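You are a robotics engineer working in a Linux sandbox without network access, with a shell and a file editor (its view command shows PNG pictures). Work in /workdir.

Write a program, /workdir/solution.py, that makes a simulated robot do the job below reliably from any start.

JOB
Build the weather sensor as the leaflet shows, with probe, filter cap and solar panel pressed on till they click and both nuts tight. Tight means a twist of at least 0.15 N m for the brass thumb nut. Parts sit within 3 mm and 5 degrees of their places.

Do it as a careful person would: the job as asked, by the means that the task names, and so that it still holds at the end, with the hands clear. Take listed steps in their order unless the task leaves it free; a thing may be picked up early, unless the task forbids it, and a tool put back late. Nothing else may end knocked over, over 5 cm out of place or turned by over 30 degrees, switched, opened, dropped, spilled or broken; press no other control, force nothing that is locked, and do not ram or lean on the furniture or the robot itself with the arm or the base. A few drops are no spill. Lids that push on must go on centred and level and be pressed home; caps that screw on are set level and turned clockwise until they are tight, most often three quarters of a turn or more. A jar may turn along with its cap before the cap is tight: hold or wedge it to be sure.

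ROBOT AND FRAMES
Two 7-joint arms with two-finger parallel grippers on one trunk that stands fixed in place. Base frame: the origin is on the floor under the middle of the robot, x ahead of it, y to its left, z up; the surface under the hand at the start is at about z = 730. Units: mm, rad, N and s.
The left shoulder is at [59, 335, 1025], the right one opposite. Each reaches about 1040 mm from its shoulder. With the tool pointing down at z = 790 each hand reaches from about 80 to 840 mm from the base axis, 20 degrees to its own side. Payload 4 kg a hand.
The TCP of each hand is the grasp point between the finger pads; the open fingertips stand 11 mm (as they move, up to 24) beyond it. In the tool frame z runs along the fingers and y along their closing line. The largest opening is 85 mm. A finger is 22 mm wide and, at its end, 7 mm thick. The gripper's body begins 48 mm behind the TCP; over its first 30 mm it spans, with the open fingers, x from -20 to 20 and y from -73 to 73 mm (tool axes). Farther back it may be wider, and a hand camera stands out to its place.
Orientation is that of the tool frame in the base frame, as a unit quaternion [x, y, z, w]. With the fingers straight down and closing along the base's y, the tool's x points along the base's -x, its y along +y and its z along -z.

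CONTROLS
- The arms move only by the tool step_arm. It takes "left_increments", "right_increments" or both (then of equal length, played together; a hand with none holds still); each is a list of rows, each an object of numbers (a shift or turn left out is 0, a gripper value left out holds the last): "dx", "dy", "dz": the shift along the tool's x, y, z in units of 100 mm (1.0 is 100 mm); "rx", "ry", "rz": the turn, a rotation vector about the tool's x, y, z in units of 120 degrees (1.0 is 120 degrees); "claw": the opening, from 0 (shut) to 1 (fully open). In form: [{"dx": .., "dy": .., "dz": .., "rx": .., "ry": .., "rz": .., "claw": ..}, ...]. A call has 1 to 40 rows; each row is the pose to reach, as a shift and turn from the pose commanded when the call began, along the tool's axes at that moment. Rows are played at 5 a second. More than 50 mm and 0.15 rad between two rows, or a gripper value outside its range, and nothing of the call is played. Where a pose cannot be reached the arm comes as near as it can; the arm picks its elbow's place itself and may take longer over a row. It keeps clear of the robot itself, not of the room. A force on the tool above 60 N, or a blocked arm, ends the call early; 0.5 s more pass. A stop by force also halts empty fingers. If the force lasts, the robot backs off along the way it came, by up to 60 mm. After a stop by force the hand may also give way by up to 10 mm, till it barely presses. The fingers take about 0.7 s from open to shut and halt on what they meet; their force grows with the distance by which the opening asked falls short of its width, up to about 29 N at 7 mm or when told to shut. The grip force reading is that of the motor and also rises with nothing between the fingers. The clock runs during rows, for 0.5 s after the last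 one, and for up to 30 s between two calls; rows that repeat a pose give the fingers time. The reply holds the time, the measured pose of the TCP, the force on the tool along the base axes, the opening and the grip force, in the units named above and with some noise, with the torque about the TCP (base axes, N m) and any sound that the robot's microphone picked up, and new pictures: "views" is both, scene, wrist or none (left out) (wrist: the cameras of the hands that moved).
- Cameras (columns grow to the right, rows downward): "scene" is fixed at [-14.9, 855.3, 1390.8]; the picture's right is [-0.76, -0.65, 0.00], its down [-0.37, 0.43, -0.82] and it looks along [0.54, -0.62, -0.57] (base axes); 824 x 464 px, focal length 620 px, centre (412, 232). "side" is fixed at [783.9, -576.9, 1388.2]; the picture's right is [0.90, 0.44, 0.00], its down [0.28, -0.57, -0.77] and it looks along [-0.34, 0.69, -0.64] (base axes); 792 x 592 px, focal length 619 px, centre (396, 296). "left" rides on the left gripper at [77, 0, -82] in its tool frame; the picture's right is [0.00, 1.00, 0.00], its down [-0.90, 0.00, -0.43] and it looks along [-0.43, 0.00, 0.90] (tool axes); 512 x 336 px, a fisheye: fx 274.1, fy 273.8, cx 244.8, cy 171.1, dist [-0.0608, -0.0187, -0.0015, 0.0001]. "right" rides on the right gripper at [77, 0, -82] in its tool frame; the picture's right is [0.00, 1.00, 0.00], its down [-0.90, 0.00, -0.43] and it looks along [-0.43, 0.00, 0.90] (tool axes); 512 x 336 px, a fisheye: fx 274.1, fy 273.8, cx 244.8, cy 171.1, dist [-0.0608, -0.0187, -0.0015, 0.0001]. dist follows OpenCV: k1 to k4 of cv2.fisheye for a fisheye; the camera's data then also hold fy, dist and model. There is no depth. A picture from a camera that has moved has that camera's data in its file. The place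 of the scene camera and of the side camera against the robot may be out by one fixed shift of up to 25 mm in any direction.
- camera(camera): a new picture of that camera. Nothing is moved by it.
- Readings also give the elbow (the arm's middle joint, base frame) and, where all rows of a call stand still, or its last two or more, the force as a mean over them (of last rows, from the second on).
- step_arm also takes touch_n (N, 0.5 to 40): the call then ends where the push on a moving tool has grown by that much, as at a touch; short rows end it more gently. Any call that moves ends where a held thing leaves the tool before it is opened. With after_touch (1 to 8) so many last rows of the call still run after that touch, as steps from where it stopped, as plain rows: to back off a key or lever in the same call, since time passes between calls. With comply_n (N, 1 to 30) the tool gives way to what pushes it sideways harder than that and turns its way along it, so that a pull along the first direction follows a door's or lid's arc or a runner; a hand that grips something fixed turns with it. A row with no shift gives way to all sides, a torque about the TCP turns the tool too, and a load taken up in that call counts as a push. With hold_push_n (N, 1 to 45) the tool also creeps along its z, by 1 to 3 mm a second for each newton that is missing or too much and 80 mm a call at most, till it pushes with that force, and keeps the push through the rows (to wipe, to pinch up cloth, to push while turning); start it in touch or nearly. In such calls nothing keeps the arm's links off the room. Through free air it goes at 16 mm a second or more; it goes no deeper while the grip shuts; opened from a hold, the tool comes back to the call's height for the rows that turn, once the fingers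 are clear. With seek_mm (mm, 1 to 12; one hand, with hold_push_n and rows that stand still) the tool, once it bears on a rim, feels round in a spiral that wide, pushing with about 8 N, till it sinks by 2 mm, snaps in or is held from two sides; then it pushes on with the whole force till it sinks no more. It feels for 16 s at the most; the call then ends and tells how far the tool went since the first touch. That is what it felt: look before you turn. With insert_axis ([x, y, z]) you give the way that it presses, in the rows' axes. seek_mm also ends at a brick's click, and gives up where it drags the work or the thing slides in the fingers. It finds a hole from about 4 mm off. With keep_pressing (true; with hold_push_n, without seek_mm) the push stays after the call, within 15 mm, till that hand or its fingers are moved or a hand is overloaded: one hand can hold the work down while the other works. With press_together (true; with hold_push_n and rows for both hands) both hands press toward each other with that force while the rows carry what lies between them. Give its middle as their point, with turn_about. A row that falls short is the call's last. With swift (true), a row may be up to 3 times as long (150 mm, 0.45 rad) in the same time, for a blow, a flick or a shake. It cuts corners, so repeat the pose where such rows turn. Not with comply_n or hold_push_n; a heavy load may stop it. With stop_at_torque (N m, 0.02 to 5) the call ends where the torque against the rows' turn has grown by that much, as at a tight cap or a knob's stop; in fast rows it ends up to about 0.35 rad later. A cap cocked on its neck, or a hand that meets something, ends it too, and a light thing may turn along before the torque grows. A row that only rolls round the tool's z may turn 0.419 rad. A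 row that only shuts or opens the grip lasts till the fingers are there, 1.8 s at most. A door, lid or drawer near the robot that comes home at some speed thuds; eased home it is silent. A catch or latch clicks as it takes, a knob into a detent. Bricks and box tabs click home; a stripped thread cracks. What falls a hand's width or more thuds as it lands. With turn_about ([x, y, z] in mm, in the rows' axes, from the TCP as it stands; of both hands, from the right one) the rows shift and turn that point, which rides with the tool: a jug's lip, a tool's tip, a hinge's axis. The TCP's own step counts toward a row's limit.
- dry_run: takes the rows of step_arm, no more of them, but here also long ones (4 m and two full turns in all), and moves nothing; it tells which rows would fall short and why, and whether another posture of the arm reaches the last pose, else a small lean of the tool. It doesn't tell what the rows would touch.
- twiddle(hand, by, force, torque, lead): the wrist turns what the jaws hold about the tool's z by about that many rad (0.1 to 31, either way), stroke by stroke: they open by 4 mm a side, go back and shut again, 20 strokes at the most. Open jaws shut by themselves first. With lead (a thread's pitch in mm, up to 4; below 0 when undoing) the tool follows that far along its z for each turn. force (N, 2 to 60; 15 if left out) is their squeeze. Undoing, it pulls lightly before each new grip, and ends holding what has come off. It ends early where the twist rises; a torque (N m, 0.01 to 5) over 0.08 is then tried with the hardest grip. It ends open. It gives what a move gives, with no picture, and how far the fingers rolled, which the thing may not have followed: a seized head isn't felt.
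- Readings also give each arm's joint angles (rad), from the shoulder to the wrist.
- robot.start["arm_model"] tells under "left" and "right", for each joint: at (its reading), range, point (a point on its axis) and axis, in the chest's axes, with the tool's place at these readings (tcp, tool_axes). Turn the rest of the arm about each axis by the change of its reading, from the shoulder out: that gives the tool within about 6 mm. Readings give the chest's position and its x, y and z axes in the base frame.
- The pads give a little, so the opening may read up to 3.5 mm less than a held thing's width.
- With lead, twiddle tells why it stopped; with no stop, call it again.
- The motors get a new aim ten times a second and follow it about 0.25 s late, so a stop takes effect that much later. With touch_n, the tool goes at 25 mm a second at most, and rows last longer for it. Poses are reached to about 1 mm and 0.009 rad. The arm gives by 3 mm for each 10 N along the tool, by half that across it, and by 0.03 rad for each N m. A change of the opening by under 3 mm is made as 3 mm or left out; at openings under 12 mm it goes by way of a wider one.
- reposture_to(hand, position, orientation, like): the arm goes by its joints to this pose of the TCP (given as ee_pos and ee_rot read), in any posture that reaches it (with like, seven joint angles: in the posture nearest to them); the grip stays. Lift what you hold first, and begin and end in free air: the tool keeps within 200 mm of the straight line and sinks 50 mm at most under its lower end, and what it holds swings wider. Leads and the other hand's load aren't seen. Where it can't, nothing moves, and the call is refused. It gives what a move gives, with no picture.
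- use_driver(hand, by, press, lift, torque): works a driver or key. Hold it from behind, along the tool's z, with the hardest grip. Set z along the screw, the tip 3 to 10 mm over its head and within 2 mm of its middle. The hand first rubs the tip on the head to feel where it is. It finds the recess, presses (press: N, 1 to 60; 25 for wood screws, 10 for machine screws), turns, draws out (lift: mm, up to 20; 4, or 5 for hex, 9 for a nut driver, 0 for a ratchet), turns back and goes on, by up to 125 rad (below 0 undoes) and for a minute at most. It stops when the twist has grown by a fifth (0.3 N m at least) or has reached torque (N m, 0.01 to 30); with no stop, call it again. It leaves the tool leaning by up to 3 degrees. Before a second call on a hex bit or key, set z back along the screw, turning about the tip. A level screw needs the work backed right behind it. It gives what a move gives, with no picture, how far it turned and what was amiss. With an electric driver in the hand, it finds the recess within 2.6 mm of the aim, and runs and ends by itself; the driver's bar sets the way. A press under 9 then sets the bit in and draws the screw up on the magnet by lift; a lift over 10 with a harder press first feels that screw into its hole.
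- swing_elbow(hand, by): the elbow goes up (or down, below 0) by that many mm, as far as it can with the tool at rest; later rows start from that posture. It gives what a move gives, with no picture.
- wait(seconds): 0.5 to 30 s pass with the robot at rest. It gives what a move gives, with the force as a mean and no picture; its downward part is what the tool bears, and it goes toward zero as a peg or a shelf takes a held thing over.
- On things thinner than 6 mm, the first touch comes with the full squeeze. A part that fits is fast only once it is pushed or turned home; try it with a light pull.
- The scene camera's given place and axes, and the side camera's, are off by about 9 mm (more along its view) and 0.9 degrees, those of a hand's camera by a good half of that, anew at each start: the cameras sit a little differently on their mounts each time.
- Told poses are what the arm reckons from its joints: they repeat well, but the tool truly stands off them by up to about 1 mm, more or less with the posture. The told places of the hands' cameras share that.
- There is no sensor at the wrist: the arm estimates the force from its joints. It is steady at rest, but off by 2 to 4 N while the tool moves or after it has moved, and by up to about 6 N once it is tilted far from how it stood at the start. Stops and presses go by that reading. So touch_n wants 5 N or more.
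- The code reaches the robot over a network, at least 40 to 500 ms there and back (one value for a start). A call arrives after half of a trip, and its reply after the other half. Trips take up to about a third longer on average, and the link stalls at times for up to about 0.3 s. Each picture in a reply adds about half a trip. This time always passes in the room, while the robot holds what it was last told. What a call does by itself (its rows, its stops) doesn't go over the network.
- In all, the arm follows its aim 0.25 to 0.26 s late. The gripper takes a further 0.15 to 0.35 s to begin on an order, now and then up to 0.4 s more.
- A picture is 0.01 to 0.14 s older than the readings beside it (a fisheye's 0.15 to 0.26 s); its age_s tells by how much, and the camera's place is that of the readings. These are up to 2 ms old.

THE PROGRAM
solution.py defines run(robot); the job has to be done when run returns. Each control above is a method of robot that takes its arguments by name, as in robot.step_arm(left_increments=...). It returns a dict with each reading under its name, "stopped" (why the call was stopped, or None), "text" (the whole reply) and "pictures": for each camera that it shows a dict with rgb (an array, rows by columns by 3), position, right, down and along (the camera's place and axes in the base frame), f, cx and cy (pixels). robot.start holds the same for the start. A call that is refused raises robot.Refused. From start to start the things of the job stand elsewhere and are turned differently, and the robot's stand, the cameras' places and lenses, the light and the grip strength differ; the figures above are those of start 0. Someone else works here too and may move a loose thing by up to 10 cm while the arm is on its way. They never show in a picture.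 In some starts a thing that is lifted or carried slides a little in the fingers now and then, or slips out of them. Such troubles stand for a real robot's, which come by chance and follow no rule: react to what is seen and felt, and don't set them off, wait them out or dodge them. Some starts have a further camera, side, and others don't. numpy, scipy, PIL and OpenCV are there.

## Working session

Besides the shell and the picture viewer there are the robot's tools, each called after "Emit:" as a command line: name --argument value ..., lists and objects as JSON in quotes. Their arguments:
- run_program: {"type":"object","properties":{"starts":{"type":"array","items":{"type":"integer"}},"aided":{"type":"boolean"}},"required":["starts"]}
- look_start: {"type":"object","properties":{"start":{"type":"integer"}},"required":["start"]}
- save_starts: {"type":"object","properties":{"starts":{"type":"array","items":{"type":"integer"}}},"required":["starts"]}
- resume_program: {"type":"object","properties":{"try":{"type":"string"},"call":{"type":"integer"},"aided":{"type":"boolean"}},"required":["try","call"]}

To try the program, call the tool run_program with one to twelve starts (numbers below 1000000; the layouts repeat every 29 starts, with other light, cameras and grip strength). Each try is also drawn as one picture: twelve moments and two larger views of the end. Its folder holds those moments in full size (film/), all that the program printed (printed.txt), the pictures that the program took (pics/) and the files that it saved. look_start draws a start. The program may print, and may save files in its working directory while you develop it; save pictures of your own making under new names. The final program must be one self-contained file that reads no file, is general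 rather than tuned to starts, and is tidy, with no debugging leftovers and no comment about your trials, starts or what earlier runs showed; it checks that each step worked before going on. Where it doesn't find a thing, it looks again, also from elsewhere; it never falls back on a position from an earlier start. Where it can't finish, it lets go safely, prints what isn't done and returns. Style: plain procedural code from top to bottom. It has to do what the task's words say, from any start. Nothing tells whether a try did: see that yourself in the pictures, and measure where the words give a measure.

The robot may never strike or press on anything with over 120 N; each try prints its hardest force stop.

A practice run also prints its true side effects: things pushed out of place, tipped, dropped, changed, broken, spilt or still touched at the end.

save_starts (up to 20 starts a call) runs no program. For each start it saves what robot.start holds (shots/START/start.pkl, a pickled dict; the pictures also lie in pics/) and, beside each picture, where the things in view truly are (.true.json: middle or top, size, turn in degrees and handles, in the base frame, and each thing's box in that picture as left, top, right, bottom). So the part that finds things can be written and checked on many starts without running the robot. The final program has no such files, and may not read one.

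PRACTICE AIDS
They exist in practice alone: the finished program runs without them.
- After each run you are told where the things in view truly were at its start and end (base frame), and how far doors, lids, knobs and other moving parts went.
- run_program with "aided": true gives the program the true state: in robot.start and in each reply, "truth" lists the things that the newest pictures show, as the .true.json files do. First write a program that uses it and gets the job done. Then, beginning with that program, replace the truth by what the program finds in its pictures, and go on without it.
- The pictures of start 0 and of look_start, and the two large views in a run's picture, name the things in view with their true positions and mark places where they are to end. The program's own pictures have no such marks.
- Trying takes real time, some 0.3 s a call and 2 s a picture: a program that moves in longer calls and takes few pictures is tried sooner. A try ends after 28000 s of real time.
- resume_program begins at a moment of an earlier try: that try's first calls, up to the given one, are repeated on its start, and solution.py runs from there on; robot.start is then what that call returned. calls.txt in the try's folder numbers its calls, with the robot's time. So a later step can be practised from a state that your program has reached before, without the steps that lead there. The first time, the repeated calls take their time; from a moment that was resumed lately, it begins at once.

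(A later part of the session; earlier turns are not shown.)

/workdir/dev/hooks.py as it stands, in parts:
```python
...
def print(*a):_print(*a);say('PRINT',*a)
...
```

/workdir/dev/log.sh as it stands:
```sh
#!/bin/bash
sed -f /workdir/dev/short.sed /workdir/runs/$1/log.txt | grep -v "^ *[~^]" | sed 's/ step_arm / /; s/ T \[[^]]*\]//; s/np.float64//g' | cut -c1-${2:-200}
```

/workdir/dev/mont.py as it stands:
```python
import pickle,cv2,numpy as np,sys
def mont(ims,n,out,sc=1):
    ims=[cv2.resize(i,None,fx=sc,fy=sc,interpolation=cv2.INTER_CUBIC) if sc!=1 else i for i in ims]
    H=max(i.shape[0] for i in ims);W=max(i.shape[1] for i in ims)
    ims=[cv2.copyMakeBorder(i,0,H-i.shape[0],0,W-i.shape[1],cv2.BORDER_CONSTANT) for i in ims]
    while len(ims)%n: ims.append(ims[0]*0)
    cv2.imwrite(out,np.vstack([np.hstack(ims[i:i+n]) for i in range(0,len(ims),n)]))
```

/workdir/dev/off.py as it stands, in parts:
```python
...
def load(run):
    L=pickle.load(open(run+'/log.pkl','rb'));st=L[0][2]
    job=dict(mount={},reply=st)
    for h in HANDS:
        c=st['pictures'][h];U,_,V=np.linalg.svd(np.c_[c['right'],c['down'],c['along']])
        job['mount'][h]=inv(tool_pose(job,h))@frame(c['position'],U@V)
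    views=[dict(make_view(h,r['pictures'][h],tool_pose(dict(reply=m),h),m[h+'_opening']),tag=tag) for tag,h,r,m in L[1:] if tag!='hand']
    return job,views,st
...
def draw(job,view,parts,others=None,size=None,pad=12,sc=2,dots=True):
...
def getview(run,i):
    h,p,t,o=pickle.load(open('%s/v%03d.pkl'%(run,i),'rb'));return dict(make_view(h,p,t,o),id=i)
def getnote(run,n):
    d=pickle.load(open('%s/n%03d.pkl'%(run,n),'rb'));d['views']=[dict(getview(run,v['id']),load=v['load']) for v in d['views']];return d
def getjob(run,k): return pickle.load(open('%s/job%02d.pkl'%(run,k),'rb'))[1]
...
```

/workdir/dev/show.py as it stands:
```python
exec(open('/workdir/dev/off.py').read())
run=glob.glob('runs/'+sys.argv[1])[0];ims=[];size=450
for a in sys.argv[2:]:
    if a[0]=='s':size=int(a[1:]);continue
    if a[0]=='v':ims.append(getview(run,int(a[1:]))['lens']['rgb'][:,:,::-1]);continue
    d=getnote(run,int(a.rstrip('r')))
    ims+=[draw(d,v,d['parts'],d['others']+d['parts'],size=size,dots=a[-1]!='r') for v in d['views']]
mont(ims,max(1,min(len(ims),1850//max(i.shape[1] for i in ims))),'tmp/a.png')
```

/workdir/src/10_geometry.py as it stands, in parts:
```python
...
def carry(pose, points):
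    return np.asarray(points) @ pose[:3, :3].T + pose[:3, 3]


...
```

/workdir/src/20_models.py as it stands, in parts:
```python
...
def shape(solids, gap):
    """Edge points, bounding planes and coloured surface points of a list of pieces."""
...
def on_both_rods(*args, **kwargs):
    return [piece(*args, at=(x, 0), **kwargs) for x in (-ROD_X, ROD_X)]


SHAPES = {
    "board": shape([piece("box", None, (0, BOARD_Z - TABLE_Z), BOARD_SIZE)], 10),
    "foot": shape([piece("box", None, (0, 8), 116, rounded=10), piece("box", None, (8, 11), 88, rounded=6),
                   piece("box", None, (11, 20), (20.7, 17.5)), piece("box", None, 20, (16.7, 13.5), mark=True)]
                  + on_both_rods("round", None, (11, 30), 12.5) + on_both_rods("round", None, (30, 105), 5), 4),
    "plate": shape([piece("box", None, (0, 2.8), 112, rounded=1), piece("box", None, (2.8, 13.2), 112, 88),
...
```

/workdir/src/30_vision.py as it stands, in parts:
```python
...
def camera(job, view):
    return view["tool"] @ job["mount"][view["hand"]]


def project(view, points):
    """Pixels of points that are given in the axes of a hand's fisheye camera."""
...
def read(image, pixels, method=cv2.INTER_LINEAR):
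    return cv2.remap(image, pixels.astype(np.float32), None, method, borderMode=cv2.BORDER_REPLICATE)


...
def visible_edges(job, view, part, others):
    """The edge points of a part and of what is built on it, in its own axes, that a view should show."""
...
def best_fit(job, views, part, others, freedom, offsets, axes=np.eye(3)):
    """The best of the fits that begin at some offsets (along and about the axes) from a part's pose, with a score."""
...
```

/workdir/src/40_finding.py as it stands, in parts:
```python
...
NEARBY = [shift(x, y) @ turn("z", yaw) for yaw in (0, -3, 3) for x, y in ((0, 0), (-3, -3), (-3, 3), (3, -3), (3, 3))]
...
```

```bash
cd /workdir && python dev/show.py 018_start69 32 32r 33r 46r 59r s300; dev/log.sh 018_start78 130 | sed 's/| stops so far[^N]*N//' | sed -n '/STEP 6/,/STEP 7/p;/STEP 10/,/STEP 11/p' | grep -v "^ tap\|touch\|stops so far" ; dev/log.sh 018_start78 130 | sed 's/| stops so far[^N]*N//' | sed -n '/STEP 12/,/STEP 14/p' | grep -v "^ tap\|touch\|stops so far\|SCAN" | head -90
```

```text
STEP 6 spacer call 424 t 869.7 real 1482
 PLAN spacer [445. 74. 735.] tilt 92 left stand lean -30 cost 11.9
 inspect spacer 0.62 -1.3 -0.2 -0.1 -1.1 0.2 -11.7 n61
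 grasp 12.9 -0.5 0.1 0.4 0.1 0.2 0
 ! 434 reposture_to REFUSED it found no way there; nothing moved
 ! 434 reposture_to REFUSED it found no way there; nothing moved
 ! 434 reposture_to REFUSED it found no way there; nothing moved
 ! 434 reposture_to REFUSED it found no way there; nothing moved
 set down True -0.3 -0.2 -0.6 -0.1 0 0
 PLAN spacer [498. -49. 750.] tilt 0 left seat lean 0 cost 1.5
 inspect spacer 0.74 -0.4 -0.1 0 0 0 0 n62
 grasp 12.9 0.2 -0.2 0.3 0 -0.3 0.2
 grip 0.65 -0.2 0.3 0 0 -0.1 0 n63
 foot 0.62 1 -0.2 0.3 0 0 0 -0.1 n64
 down True 17.4 of 53.0
 grip 0.63 0 0 0 0 -0.1 0 n65
 foot 0.60 1 -0.5 -0.4 0 0 0 0.3 n66
 grip 0.60 0.1 0 0 0 0 0 n67
 foot 0.62 1 0.2 0.1 0 0 0 0 n68
 down True 0.6 of 53.0
 foot 0.61 1 -0.1 -0.1 0 0 0 0 n69
 on seat 0.77 0.1 -0.3 0.3 -0.2 0.3 0 n70
STEP 7 spacer call 462 t 958.8 real 1589
STEP 10 spacer call 542 t 1096.5 real 1830
 PLAN spacer [772. 212. 750.] tilt 0 left stand lean 52 cost 5.2
 inspect spacer 0.60 0.4 0.1 0 0 0 0 n87
 grasp 12.5 0.4 -0.4 0 -0.3 0.2 0.1
 set down False -0.4 0.4 0.2 0 0.2 -0.1
 PLAN spacer [721. 221. 750.] tilt 0 left seat lean 0 cost 1.6
 inspect spacer 0.75 -0.5 -0.5 0 0 0 0 n88
 grasp 12.9 -0.1 0.5 0.3 -0.1 -0.1 0.1
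 grip 0.76 -0.5 0.4 0 0 -0.1 0 n89
 foot 0.73 1 0.3 0.1 -0.1 0 0 -0.1 n90
 down True 12.4 of 32.5
 grip 0.77 0 -0.1 0 0 0 0 n91
 foot 0.72 1 0.7 -0.5 0.1 0 0 0.6 n92
 grip 0.74 0 0 0 0 0 0 n93
 foot 0.73 1 0.2 0.5 -0.1 0 0 0 n94
 down True -0.1 of 32.5
 foot 0.70 1 -1.4 0.8 0 0 0 -0.1 n95
 on seat 0.62 0.8 -0.3 0.7 0 0.1 0 n96
STEP 11 roof call 603 t 1223.3 real 2173
STEP 12 nut call 674 t 1338.5 real 2387
 PLAN nut [425. 34. 737.] tilt 180 right lie lean -120 cost 17.3
 inspect nut 0.71 0 0.4 14.0 -180 0.1 0 n103
 PLAN nut [425. 35. 737.] tilt 0 left seat lean 0 cost 1.9
 inspect nut 0.28 0.1 0 0 0 0 -0.1 n104
PRINT Trying again: the nut is not where it was.
 search nut [(array([425., 34., 737.]), 180, (0.68))] . n105
 PLAN nut [425. 34. 737.] tilt 180 right lie lean -120 cost 17.4
 inspect nut 0.71 0.4 0.7 14.0 -180 0.1 0 n106
 PLAN nut [425. 34. 737.] tilt 0 left seat lean 0 cost 1.9
 inspect nut 0.25 0 0 0 0 0 -0.1 n107
PRINT Trying again: the nut is not where it was.
 search nut [(array([425., 34., 737.]), 180, (0.7))] . n108
 PLAN nut [425. 34. 737.] tilt 180 right lie lean -120 cost 18.1
 inspect nut 0.41 -0.1 -1.4 14.0 -180 0.2 0 n109
 PLAN nut [426. 35. 737.] tilt 0 left seat lean 0 cost 2.0
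 inspect nut 0.19 0 0.3 0 0 0 4.6 n110
PRINT Trying again: the nut is not where it was.
 search nut [(array([426., 33., 737.]), 0, (0.76))] . n111
 PLAN nut [426. 33. 737.] tilt 0 left seat lean 0 cost 2.1
 inspect nut 0.51 -0.2 0.5 14.0 -180 0 0 n112
 PLAN nut [425. 34. 737.] tilt 180 right lie lean -120 cost 19.8
 inspect nut 0.75 0 -0.5 14.0 -180 0.5 0 n113
 PLAN nut [425. 34. 737.] tilt 0 left seat lean 0 cost 2.1
 inspect nut 0.49 0.1 -0.3 14.0 -180 -0.2 0 n114
 PLAN nut [426. 34. 737.] tilt 180 right lie lean -120 cost 19.8
 inspect nut 0.74 0 -0.2 14.0 -180 0.2 0 n115
 PLAN nut [426. 34. 737.] tilt 0 left seat lean 0 cost 2.1
 inspect nut 0.30 0.1 0.1 0 0 0 0 n116
PRINT Trying again: the nut is not where it was.
 search nut [(array([425., 34., 737.]), 180, (0.72))] . n117
 PLAN nut [425. 34. 737.] tilt 180 right lie lean -120 cost 21.7
 inspect nut 0.73 -0.8 0.1 14.0 -180 0.1 0 n118
 PLAN nut [425. 35. 737.] tilt 0 left seat lean 0 cost 2.6
 inspect nut 0.25 0 0 0 0 0 0 n119
PRINT Trying again: the nut is not where it was.
 search nut [(array([426., 35., 735.]), 5, (0.67))] . n120
 PLAN nut [426. 35. 735.] tilt 5 left seat lean 0 cost 2.8
 inspect nut 0.59 -1.5 -0.8 -1.3 1.9 7.1 4.2 n121
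 grasp 22.1 -0.2 0.2 0.3 0.2 -0.2 0
 grip 0.56 0.2 0.2 0 0 0.1 0 n122
 foot 0.47 2 0.1 -0.1 0 0 0 0.1 n123
 grip 0.50 0 0 0 0 0.1 0 n124
 foot 0.46 2 0.5 -0.1 0 0 0 -0.1 n125
 grip 0.54 0 0 0 0 0.1 0 n126
 foot 0.52 2 -0.2 -0.1 0 0 0 0.1 n127
 down False -2.3 of 12.0
 grip 0.56 0 0 0 0 0 0 n128
 foot 0.50 2 0 0.2 -0.1 0 0 -0.2 n129
 grip 0.52 0 0 0 0 0.1 0 n130
 foot 0.49 2 -0.1 0.2 0 0 0 0.1 n131
 down False -2.1 of 12.0
 grip 0.55 0.1 0 0 0 0 0 n132
 foot 0.51 2 0 -0.1 0 0 0 0.1 n133
 grip 0.52 0 0 0 0 0 0 n134
 foot 0.51 2 0 0.1 0 0 0 0 n135
 down False -2.5 of 12.0
PRINT Trying again: the nut does not go on.
 set down False 0.2 -0.3 3.1 0.1 -0.2 -0.3
 PLAN nut [ 536. -104. 748.] tilt 0 left seat lean 0 cost 2.4
 inspect nut 0.56 0.4 -0.3 14.0 180 0 0 n136
 PLAN nut [ 536. -104. 748.] tilt 180 right lie lean -120 cost 21.4
 inspect nut 0.63 0.2 -0.4 14.0 180 -0.3 0 n137
 PLAN nut [ 536. -103. 748.] tilt 0 left seat lean 0 cost 2.4
 inspect nut 0.57 0.2 -0.4 14.0 180 0.1 0 n138
 PLAN nut [ 537. -104. 748.] tilt 180 right lie lean -120 cost 21.4
 inspect nut 0.51 0.3 0 -0.1 0 0 -0.2 n139
 grasp 22.1 0.1 -0.2 0.2 -0.1 0.2 0
 ! 870 reposture_to REFUSED it found no way there; nothing moved
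 ! 870 reposture_to REFUSED it found no way there; nothing moved
 ! 870 reposture_to REFUSED it found no way there; nothing moved
 ! 870 reposture_to REFUSED it found no way there; nothing moved
 set down True -0.9 0.1 -1.0 -0.1 0.2 -0.2
 PLAN nut [ 536. -104. 752.] tilt 90 right stand lean -38 cost 8.2
 inspect nut 0.25 -1.7 -7.0 -2.4 -3.5 3.1 0.5 n140
PRINT Trying again: the nut is not where it was.
 search nut .
 search nut .
 PLAN nut [ 527. -224. 747.] tilt 0 right stand lean 0 cost 1.3
 inspect nut 0.70 -0.7 -0.2 0 0 0 0 n141
 grasp 22.1 0.2 0 0.5 0 -0.2 0.2
 set down False 0.4 0.1 0.2 -0.1 0.1 -0.2
 PLAN nut [ 496. -179. 748.] tilt 0 left seat lean 0 cost 1.7
 inspect nut 0.65 -0.9 -0.7 0 0 0 0 n142
 grasp 22.1 -0.3 0.4 0.3 -0.2 -0.3 0
 grip 0.70 0 0.2 0 0 -0.2 0 n143
 foot 0.52 2 0.2 0.2 0 0 0 0 n144
 grip 0.71 0 0 0 0 -0.2 0 n145
 foot 0.50 2 -0.1 -0.1 0 0 0 0.1 n146
 down True 7.3 of 12.0
```

View /workdir/tmp/a.png

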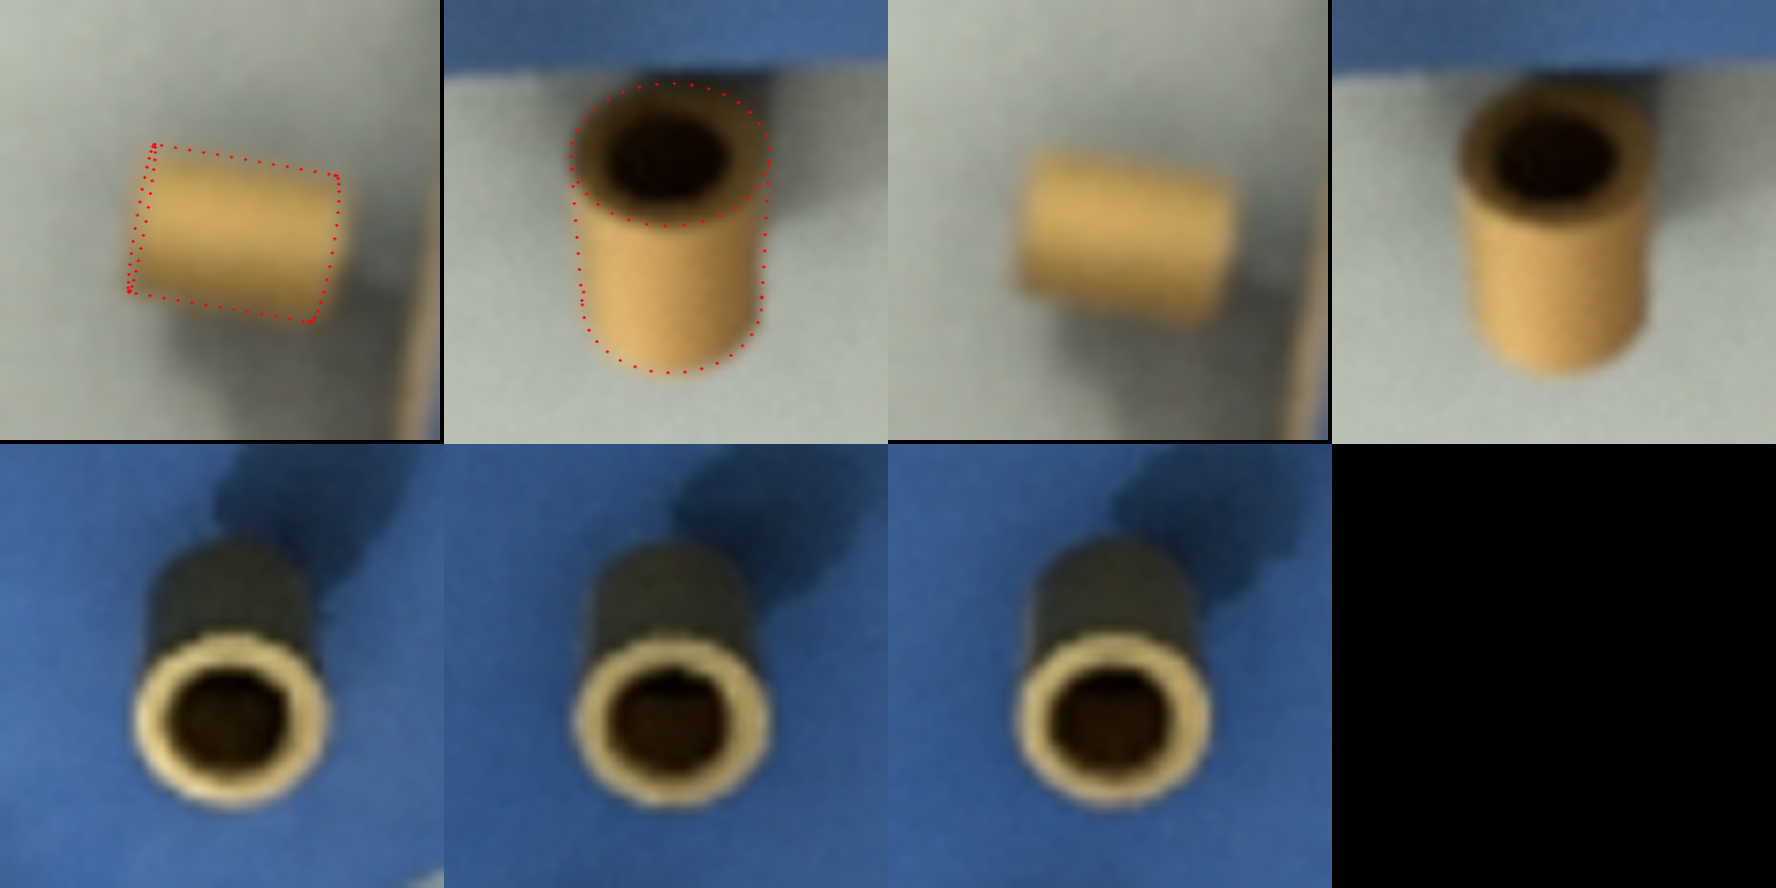

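```bash
cd /workdir && python dev/show.py 018_start78 103 103r 104r 122 122r 136r 139r 140 140r 142r 143r s220
```

```text
(no output)
```

View /workdir/tmp/a.png

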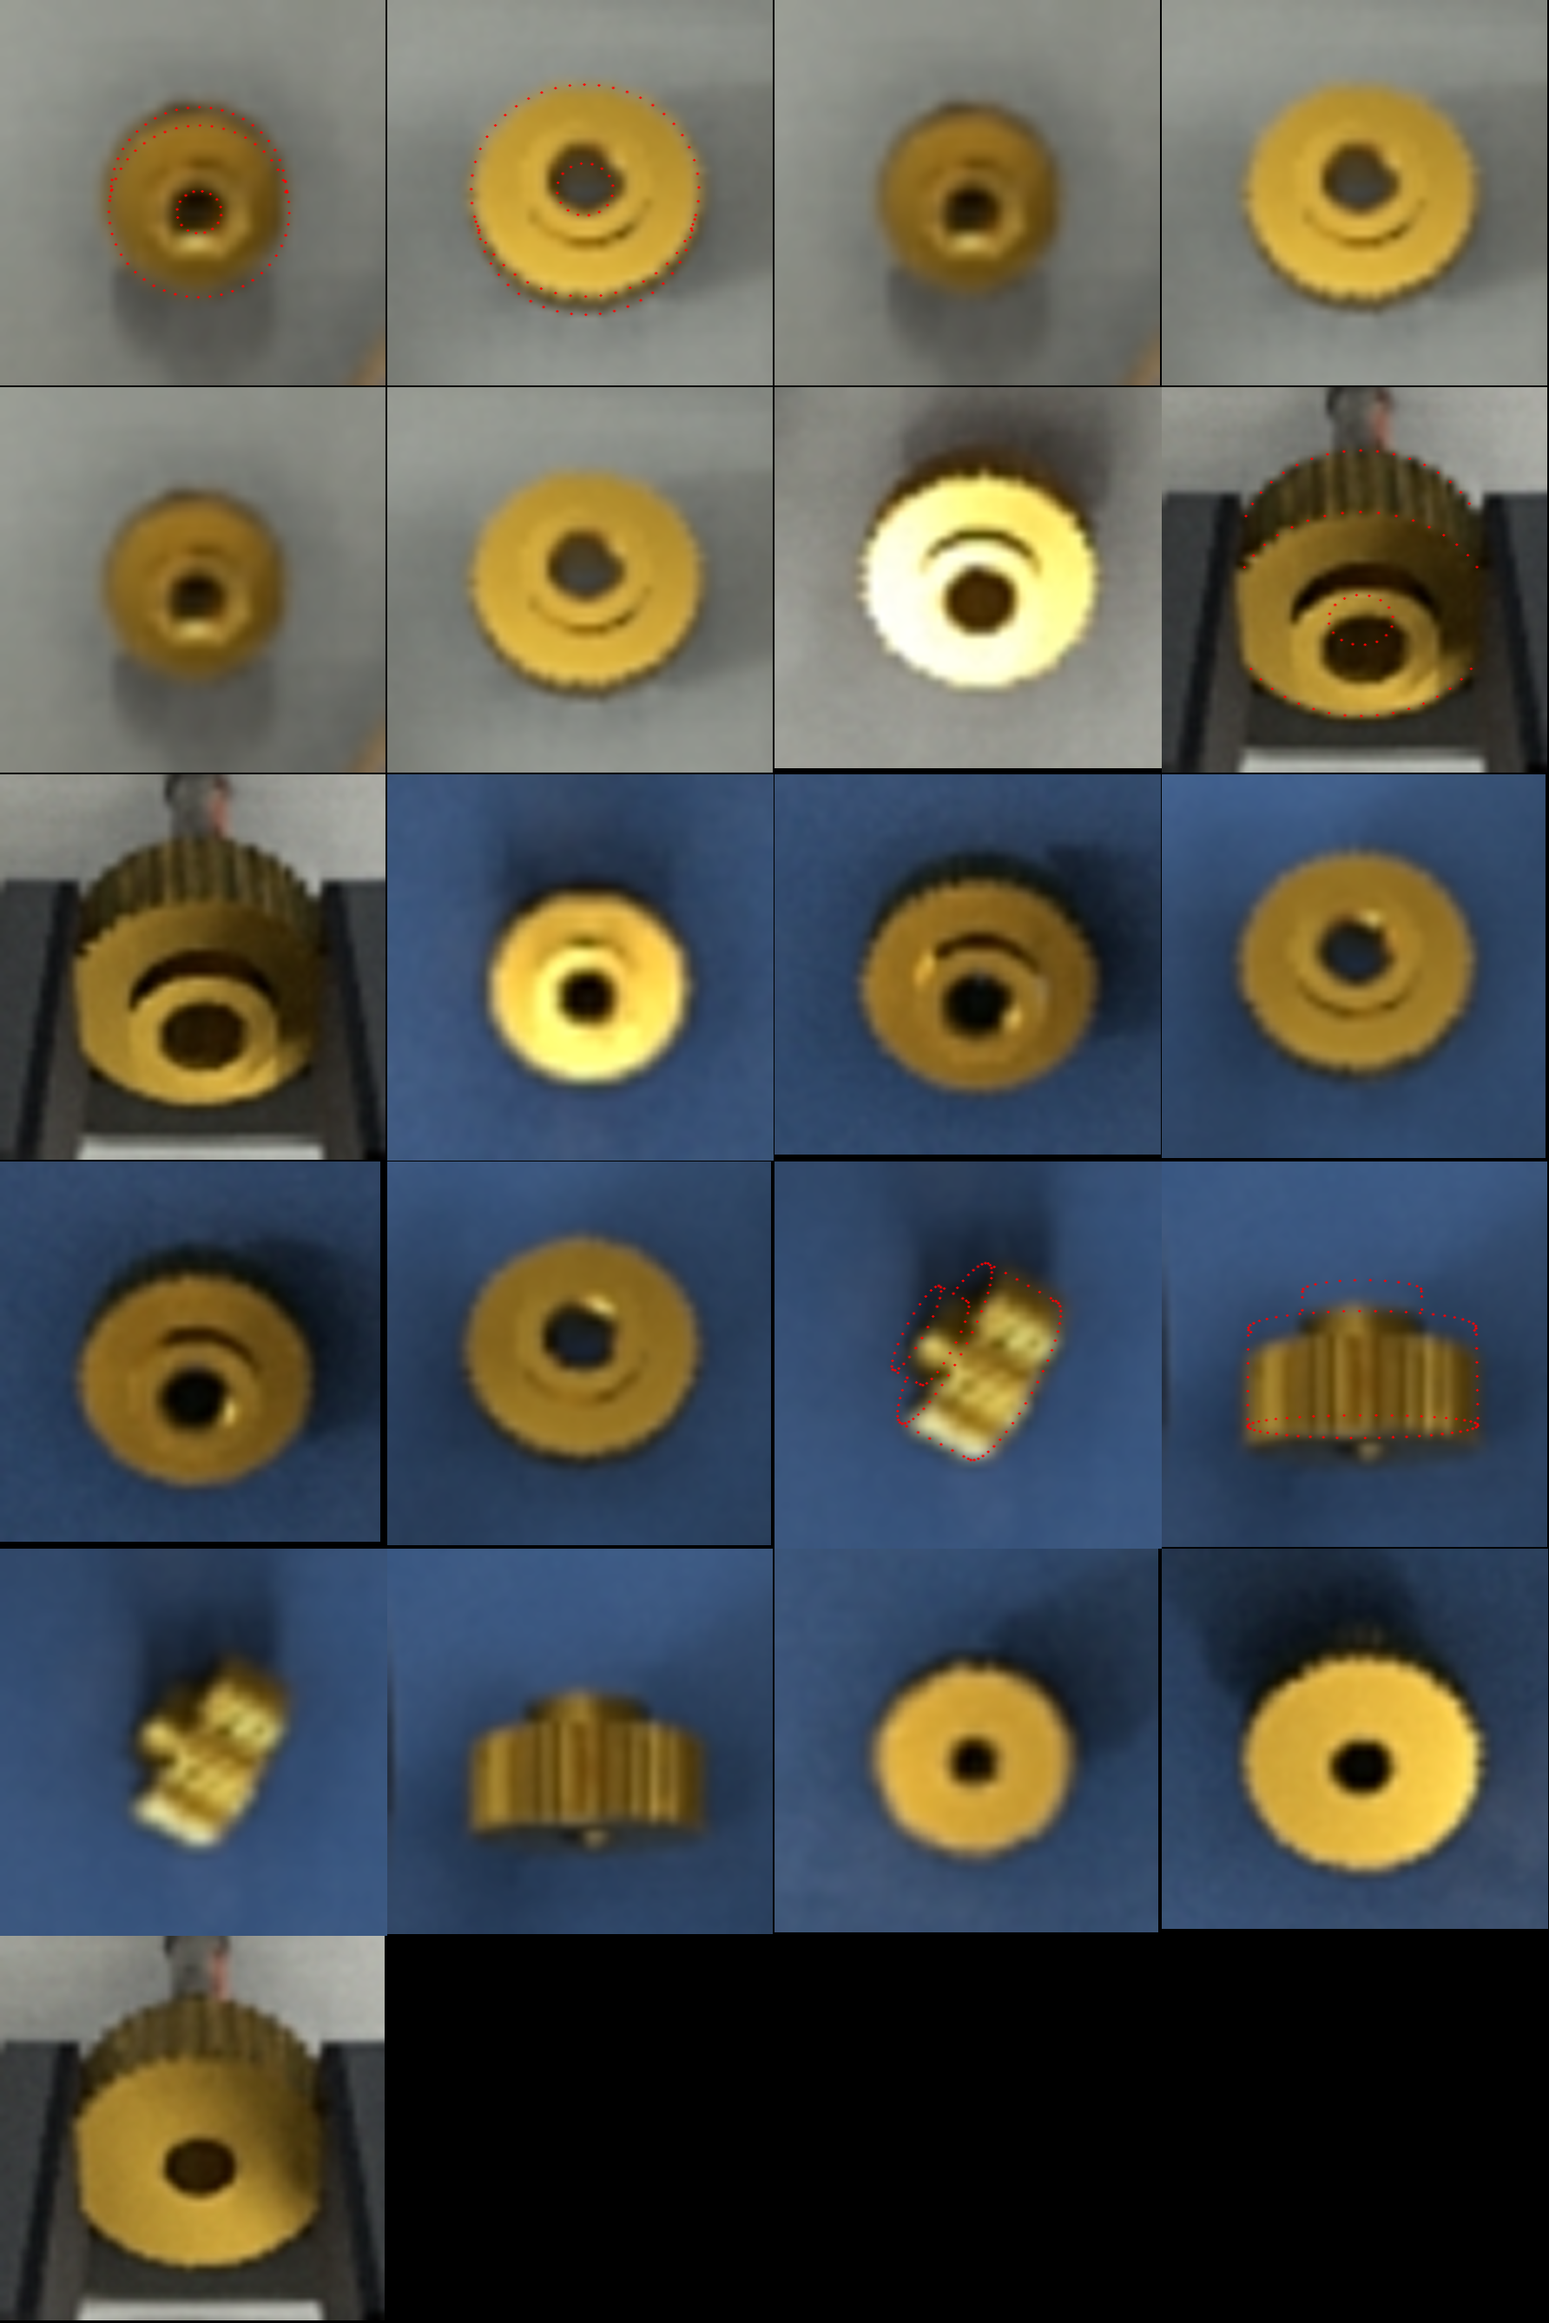

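```bash
cd /workdir && cat > dev/t29.py <<'E'
exec(open('/workdir/dev/off.py').read())
ims=[]
for run,ns in (('runs/018_start78',(64,66,68,90,92,94)),):
  for n in ns:
    d=getnote(run,n);v=d['views'][0];f=d['parts'][0]
    im=draw(d,v,[f],d['others']+[f],sc=6)
    E=visible_edges(d,dict(v,load=None),v['load'],[]);U=project(v,carry(inv(camera(d,v))@v['load']['pose'],E[:,:3]))
    for p in U:cv2.circle(im,tuple((((p+.5)*6-.5)*16).astype(int)),14,(0,255,0),-1,cv2.LINE_AA,4)
    ims.append(im[6*120:6*250,6*195:6*295])
mont(ims,3,'tmp/a.png')
def calls(run):
    f=open(run+'/calls.pkl','rb');o={}
    while True:
        try:c=pickle.load(f)
        except EOFError:return o
        o[c[0]]=c[1:]
C=calls('runs/018_start78')
for i in list(range(432,437))+list(range(448,454)):
    n,k,r=C[i];print(i,n,len(k.get('left_increments',[])),r['left_ee_pos'],r['left_force'],r['left_joint angles'] if i<440 else '',r['stopped'])
E
python dev/t29.py
```

```text
432 step_arm 2 [425.8, 70.4, 753.4] [-1.7, 0.7, 4.1] [1.286, 1.129, 0.021, 2.194, -1.365, -1.107, -0.206] None
433 step_arm 3 [425.6, 70.9, 808.9] [-1.1, 1.2, 0.2] [1.276, 0.965, 0.009, 2.25, -1.415, -1.096, -0.082] None
434 step_arm 6 [425.7, 69.9, 998.8] [0.9, 1.7, 2.5] [1.267, 0.403, -0.002, 2.208, -1.73, -1.105, 0.595] None
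435 step_arm 12 [513.5, 260.2, 936.4] [-2.6, -2.4, 1.1] [-0.197, 0.956, -0.761, 1.042, -2.761, -1.812, 2.683] None
436 step_arm 6 [513.3, 261.3, 793.3] [-1.2, 0.2, 0.5] [-0.229, 1.164, -0.796, 1.171, -2.606, -1.56, 2.618] None
448 reposture_to 0 [564.7, 51.0, 914.8] [-2.0, 0.4, 0.9]  None
449 step_arm 3 [564.0, 50.9, 893.4] [-1.2, 0.4, 2.7]  None
450 step_arm 2 [564.0, 51.0, 883.6] [0.0, 0.3, 3.5]  None
451 step_arm 9 [564.0, 50.1, 878.6] [-1.9, 0.5, 8.3]  None
452 step_arm 9 [564.4, 50.7, 871.3] [-3.1, 1.2, 5.2]  None
453 step_arm 18 [564.1, 50.7, 844.6] [-5.7, 2.2, 2.9]  stopped in row 10 (left hand): the force on the tool changed by as much as was asked; the commanded pose now lies on the row's line, as far along as the tool got
```

View /workdir/tmp/a.png

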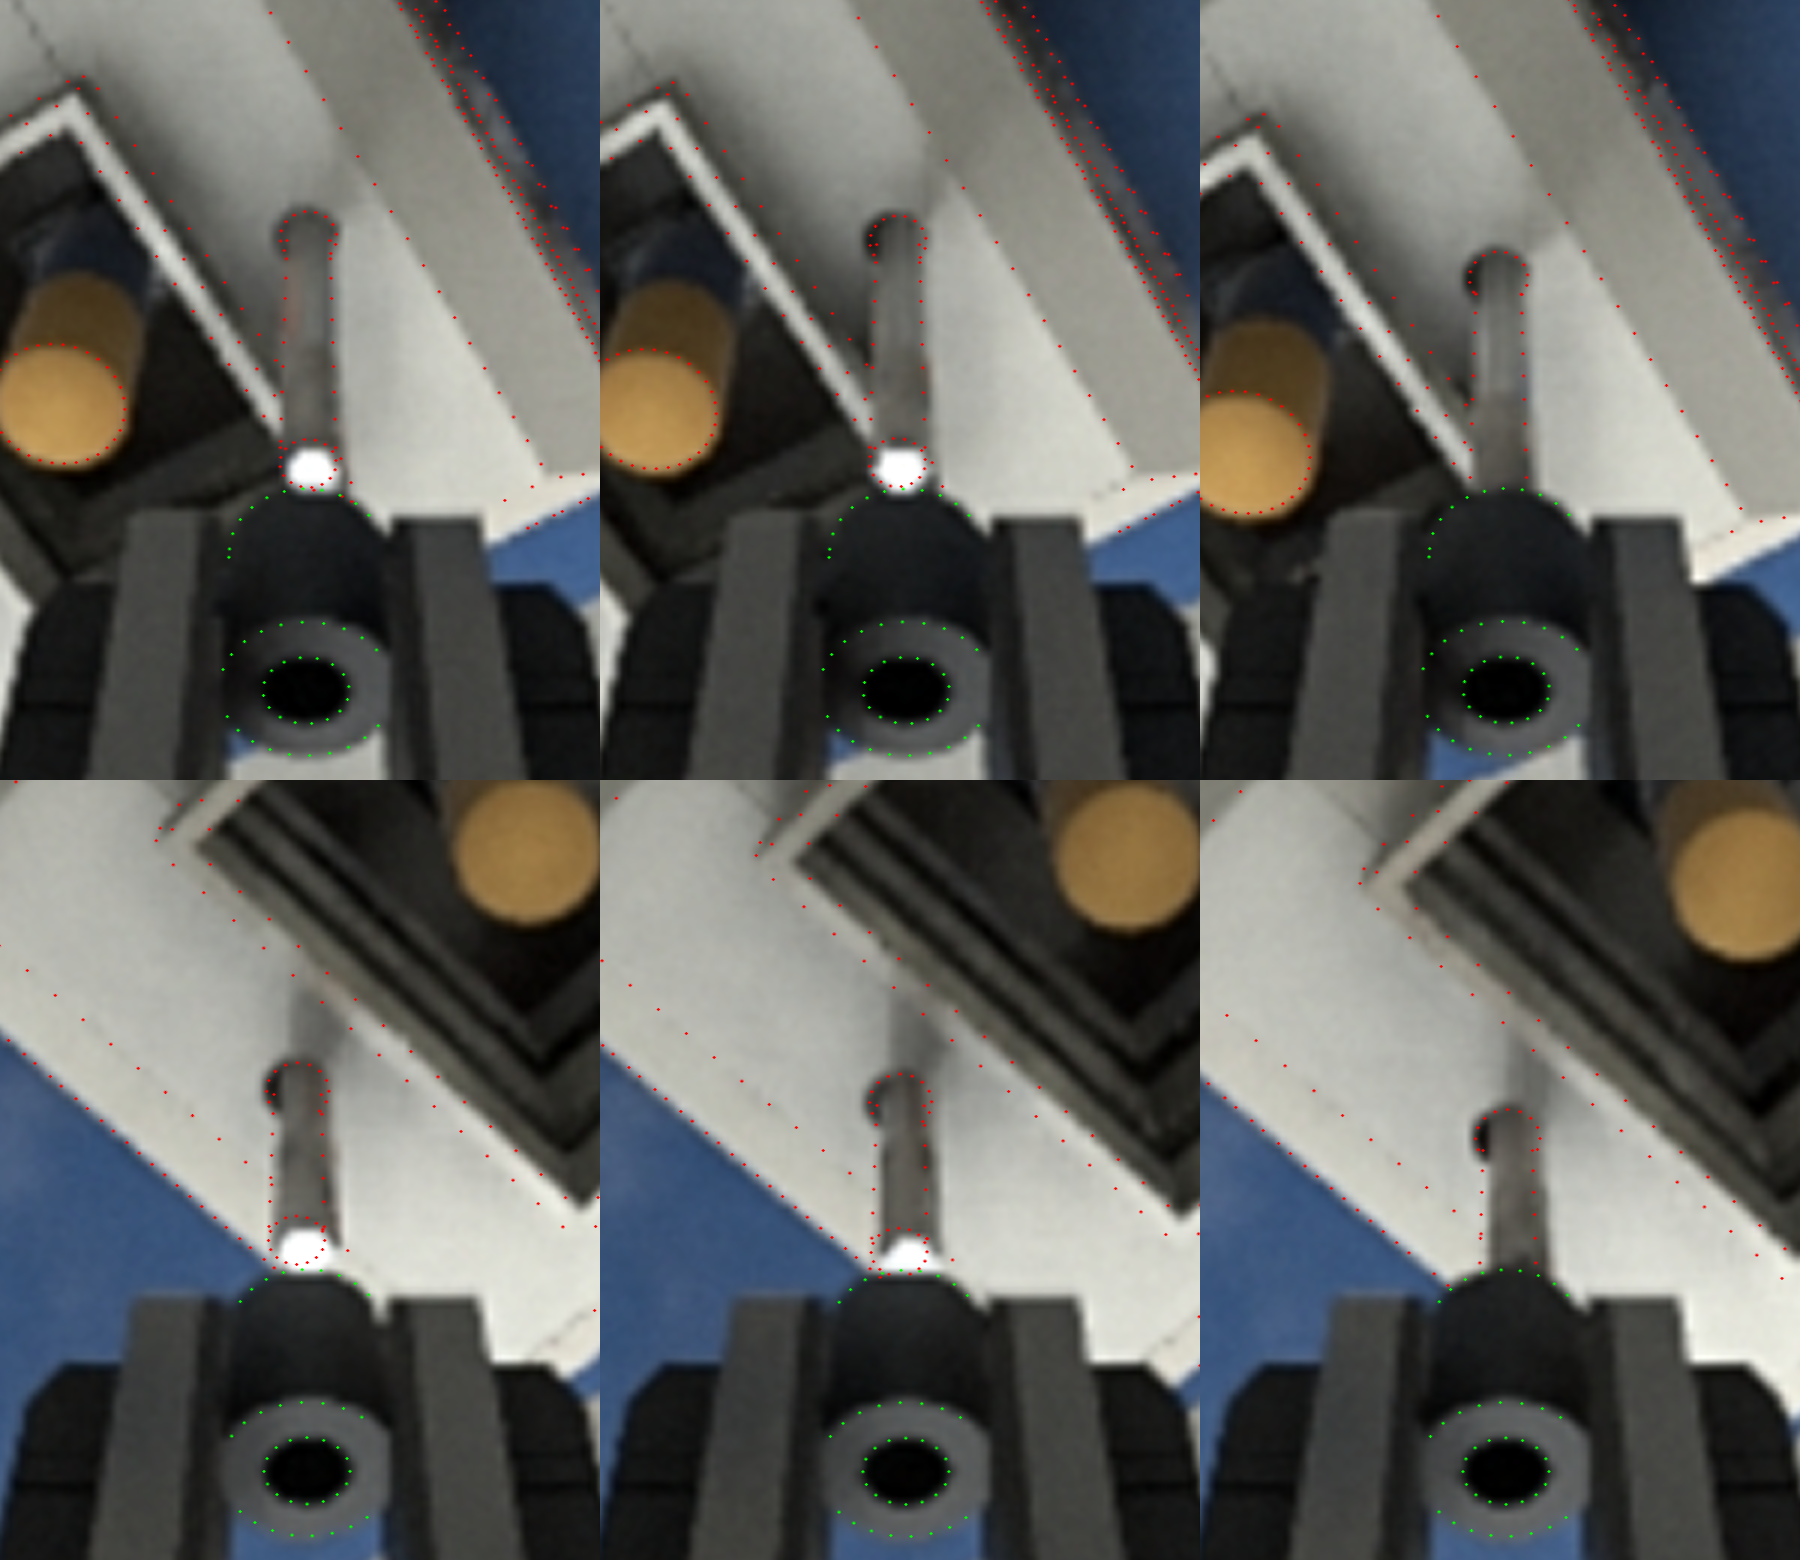

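```bash
cd /workdir && cat >> dev/off.py <<'E'
def calls(run):
    f=open(run+'/calls.pkl','rb');o={}
    while True:
        try:c=pickle.load(f)
        except EOFError:return o
        o[c[0]]=c[1:]
def notes(pattern,*words):
    for f in sorted(glob.glob('/workdir/runs/'+pattern+'/n[0-9]*.pkl')):
        d=pickle.load(open(f,'rb'))
        if all(w in [t for t in d['text'] if isinstance(t,str)]+[p['kind'] for p in d['parts']] for w in words):
            run,n=os.path.dirname(f),int(os.path.basename(f)[1:-4]);yield os.path.basename(run),n,getnote(run,n)
E
cat > dev/t30.py <<'E'
exec(open('/workdir/dev/off.py').read())
D=[]
for run in glob.glob('runs/01[68]_*'):
    job=getjob(run,0);V=[getview(run,i) for i in (15,16,17)];D.append((job,V))
for z in (105,105.5,106,106.5,107):
  o=[]
  for d in (3.4,3.8,4.2,4.6,5):
    SHAPES['tips']=shape(on_both_rods("round",None,(z-0.01,z),d),1.5)
    o.append(np.mean([best_fit(job,V,dict(kind='tips',pose=job['foot']['pose']),[],[1,1,.05,.0005,.0005,.01],NEARBY[:1])['score'] for job,V in D]))
  print(z,np.round(o,3))
E
python dev/t30.py;  dev/log.sh 018_start78 130 | sed 's/| stops so far[^N]*N//' | sed -n '/STEP 13/,/STEP 14/p' | grep -v "^ tap\|touch\|stops so far\|SCAN" | head -40
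```

```text
105 [0.357 0.42  0.457 0.459 0.434]
105.5 [0.397 0.461 0.502 0.501 0.457]
106 [0.425 0.485 0.513 0.494 0.432]
106.5 [0.41  0.454 0.464 0.434 0.373]
107 [0.362 0.385 0.377 0.344 0.305]
STEP 13 nut call 924 t 2016.9 real 3374
 survey panel:0:0.75 nut:88:0.46
 PLAN nut [ 532. -100. 751.] tilt 88 right stand lean 60 cost 7.5
 inspect nut 0.60 -1.5 0.9 -0.8 0.4 2.0 2.2 n149
 grasp 22.8 0 -0.2 0.1 0 0.1 0
 ! 965 reposture_to REFUSED it found no way there; nothing moved
 ! 966 reposture_to REFUSED it found no way there; nothing moved
 ! 967 reposture_to REFUSED it found no way there; nothing moved
 ! 968 reposture_to REFUSED it found no way there; nothing moved
 set down False -1.3 0.4 0.7 0.2 0.2 0
 PLAN nut [ 531. -104. 748.] tilt 0 left seat lean 0 cost 1.7
 inspect nut 0.51 0.1 1.0 14.0 180 -0.1 0 n150
 PLAN nut [ 531. -105. 748.] tilt 180 right lie lean -120 cost 17.2
 inspect nut 0.66 -0.2 0.6 14.0 180 0 0 n151
 PLAN nut [ 531. -104. 748.] tilt 0 left seat lean 0 cost 1.7
 inspect nut 0.50 0.1 0.3 13.5 -180 -0.3 0 n152
 PLAN nut [ 531. -104. 747.] tilt 180 right lie lean -120 cost 17.2
 inspect nut 0.67 -0.2 0.6 14.0 180 -0.2 0 n153
 PLAN nut [ 531. -104. 747.] tilt 0 left seat lean 0 cost 1.7
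 inspect nut 0.49 0.2 0.6 14.0 -180 2.9 0 n154
 PLAN nut [ 531. -105. 747.] tilt 180 right lie lean -120 cost 17.2
 inspect nut 0.70 -0.3 0.4 14.0 180 -0.2 0 n155
 PLAN nut [ 531. -104. 747.] tilt 0 left seat lean 0 cost 1.7
 inspect nut 0.52 0.3 0.7 14.5 -179.8 8.6 0 n156
 PLAN nut [ 531. -105. 748.] tilt 180 right lie lean -120 cost 17.3
 inspect nut 0.70 -0.2 0.4 14.0 180 -0.4 0 n157
 PLAN nut [ 531. -104. 748.] tilt 0 left seat lean 0 cost 1.7
 inspect nut 0.54 0.3 0.8 14.0 -180 -3.8 0 n158
 PLAN nut [ 531. -105. 748.] tilt 180 right lie lean -120 cost 17.3
 inspect nut 0.67 -0.4 0.8 14.0 180 -0.2 0 n159
 PLAN nut [ 531. -104. 748.] tilt 0 left seat lean 0 cost 1.7
 inspect nut 0.53 0.3 0.7 14.0 -180 1.3 0 n160
 PLAN nut [ 531. -105. 748.] tilt 180 right lie lean -120 cost 17.3
 inspect nut 0.66 -0.3 0.8 14.0 180 -0.1 0 n161
 PLAN nut [ 531. -104. 748.] tilt 0 left seat lean 0 cost 1.7
 inspect nut 0.50 0.5 0.6 14.0 -180 4.2 0 n162
 PLAN nut [ 531. -105. 748.] tilt 180 right lie lean -120 cost 17.3
 inspect nut 0.71 -0.5 0.7 14.0 180 -0.1 0 n163
 PLAN nut [ 531. -104. 748.] tilt 0 left seat lean 0 cost 1.7
 inspect nut 0.51 0.5 0.7 14.0 -180 -0.6 0 n164
```

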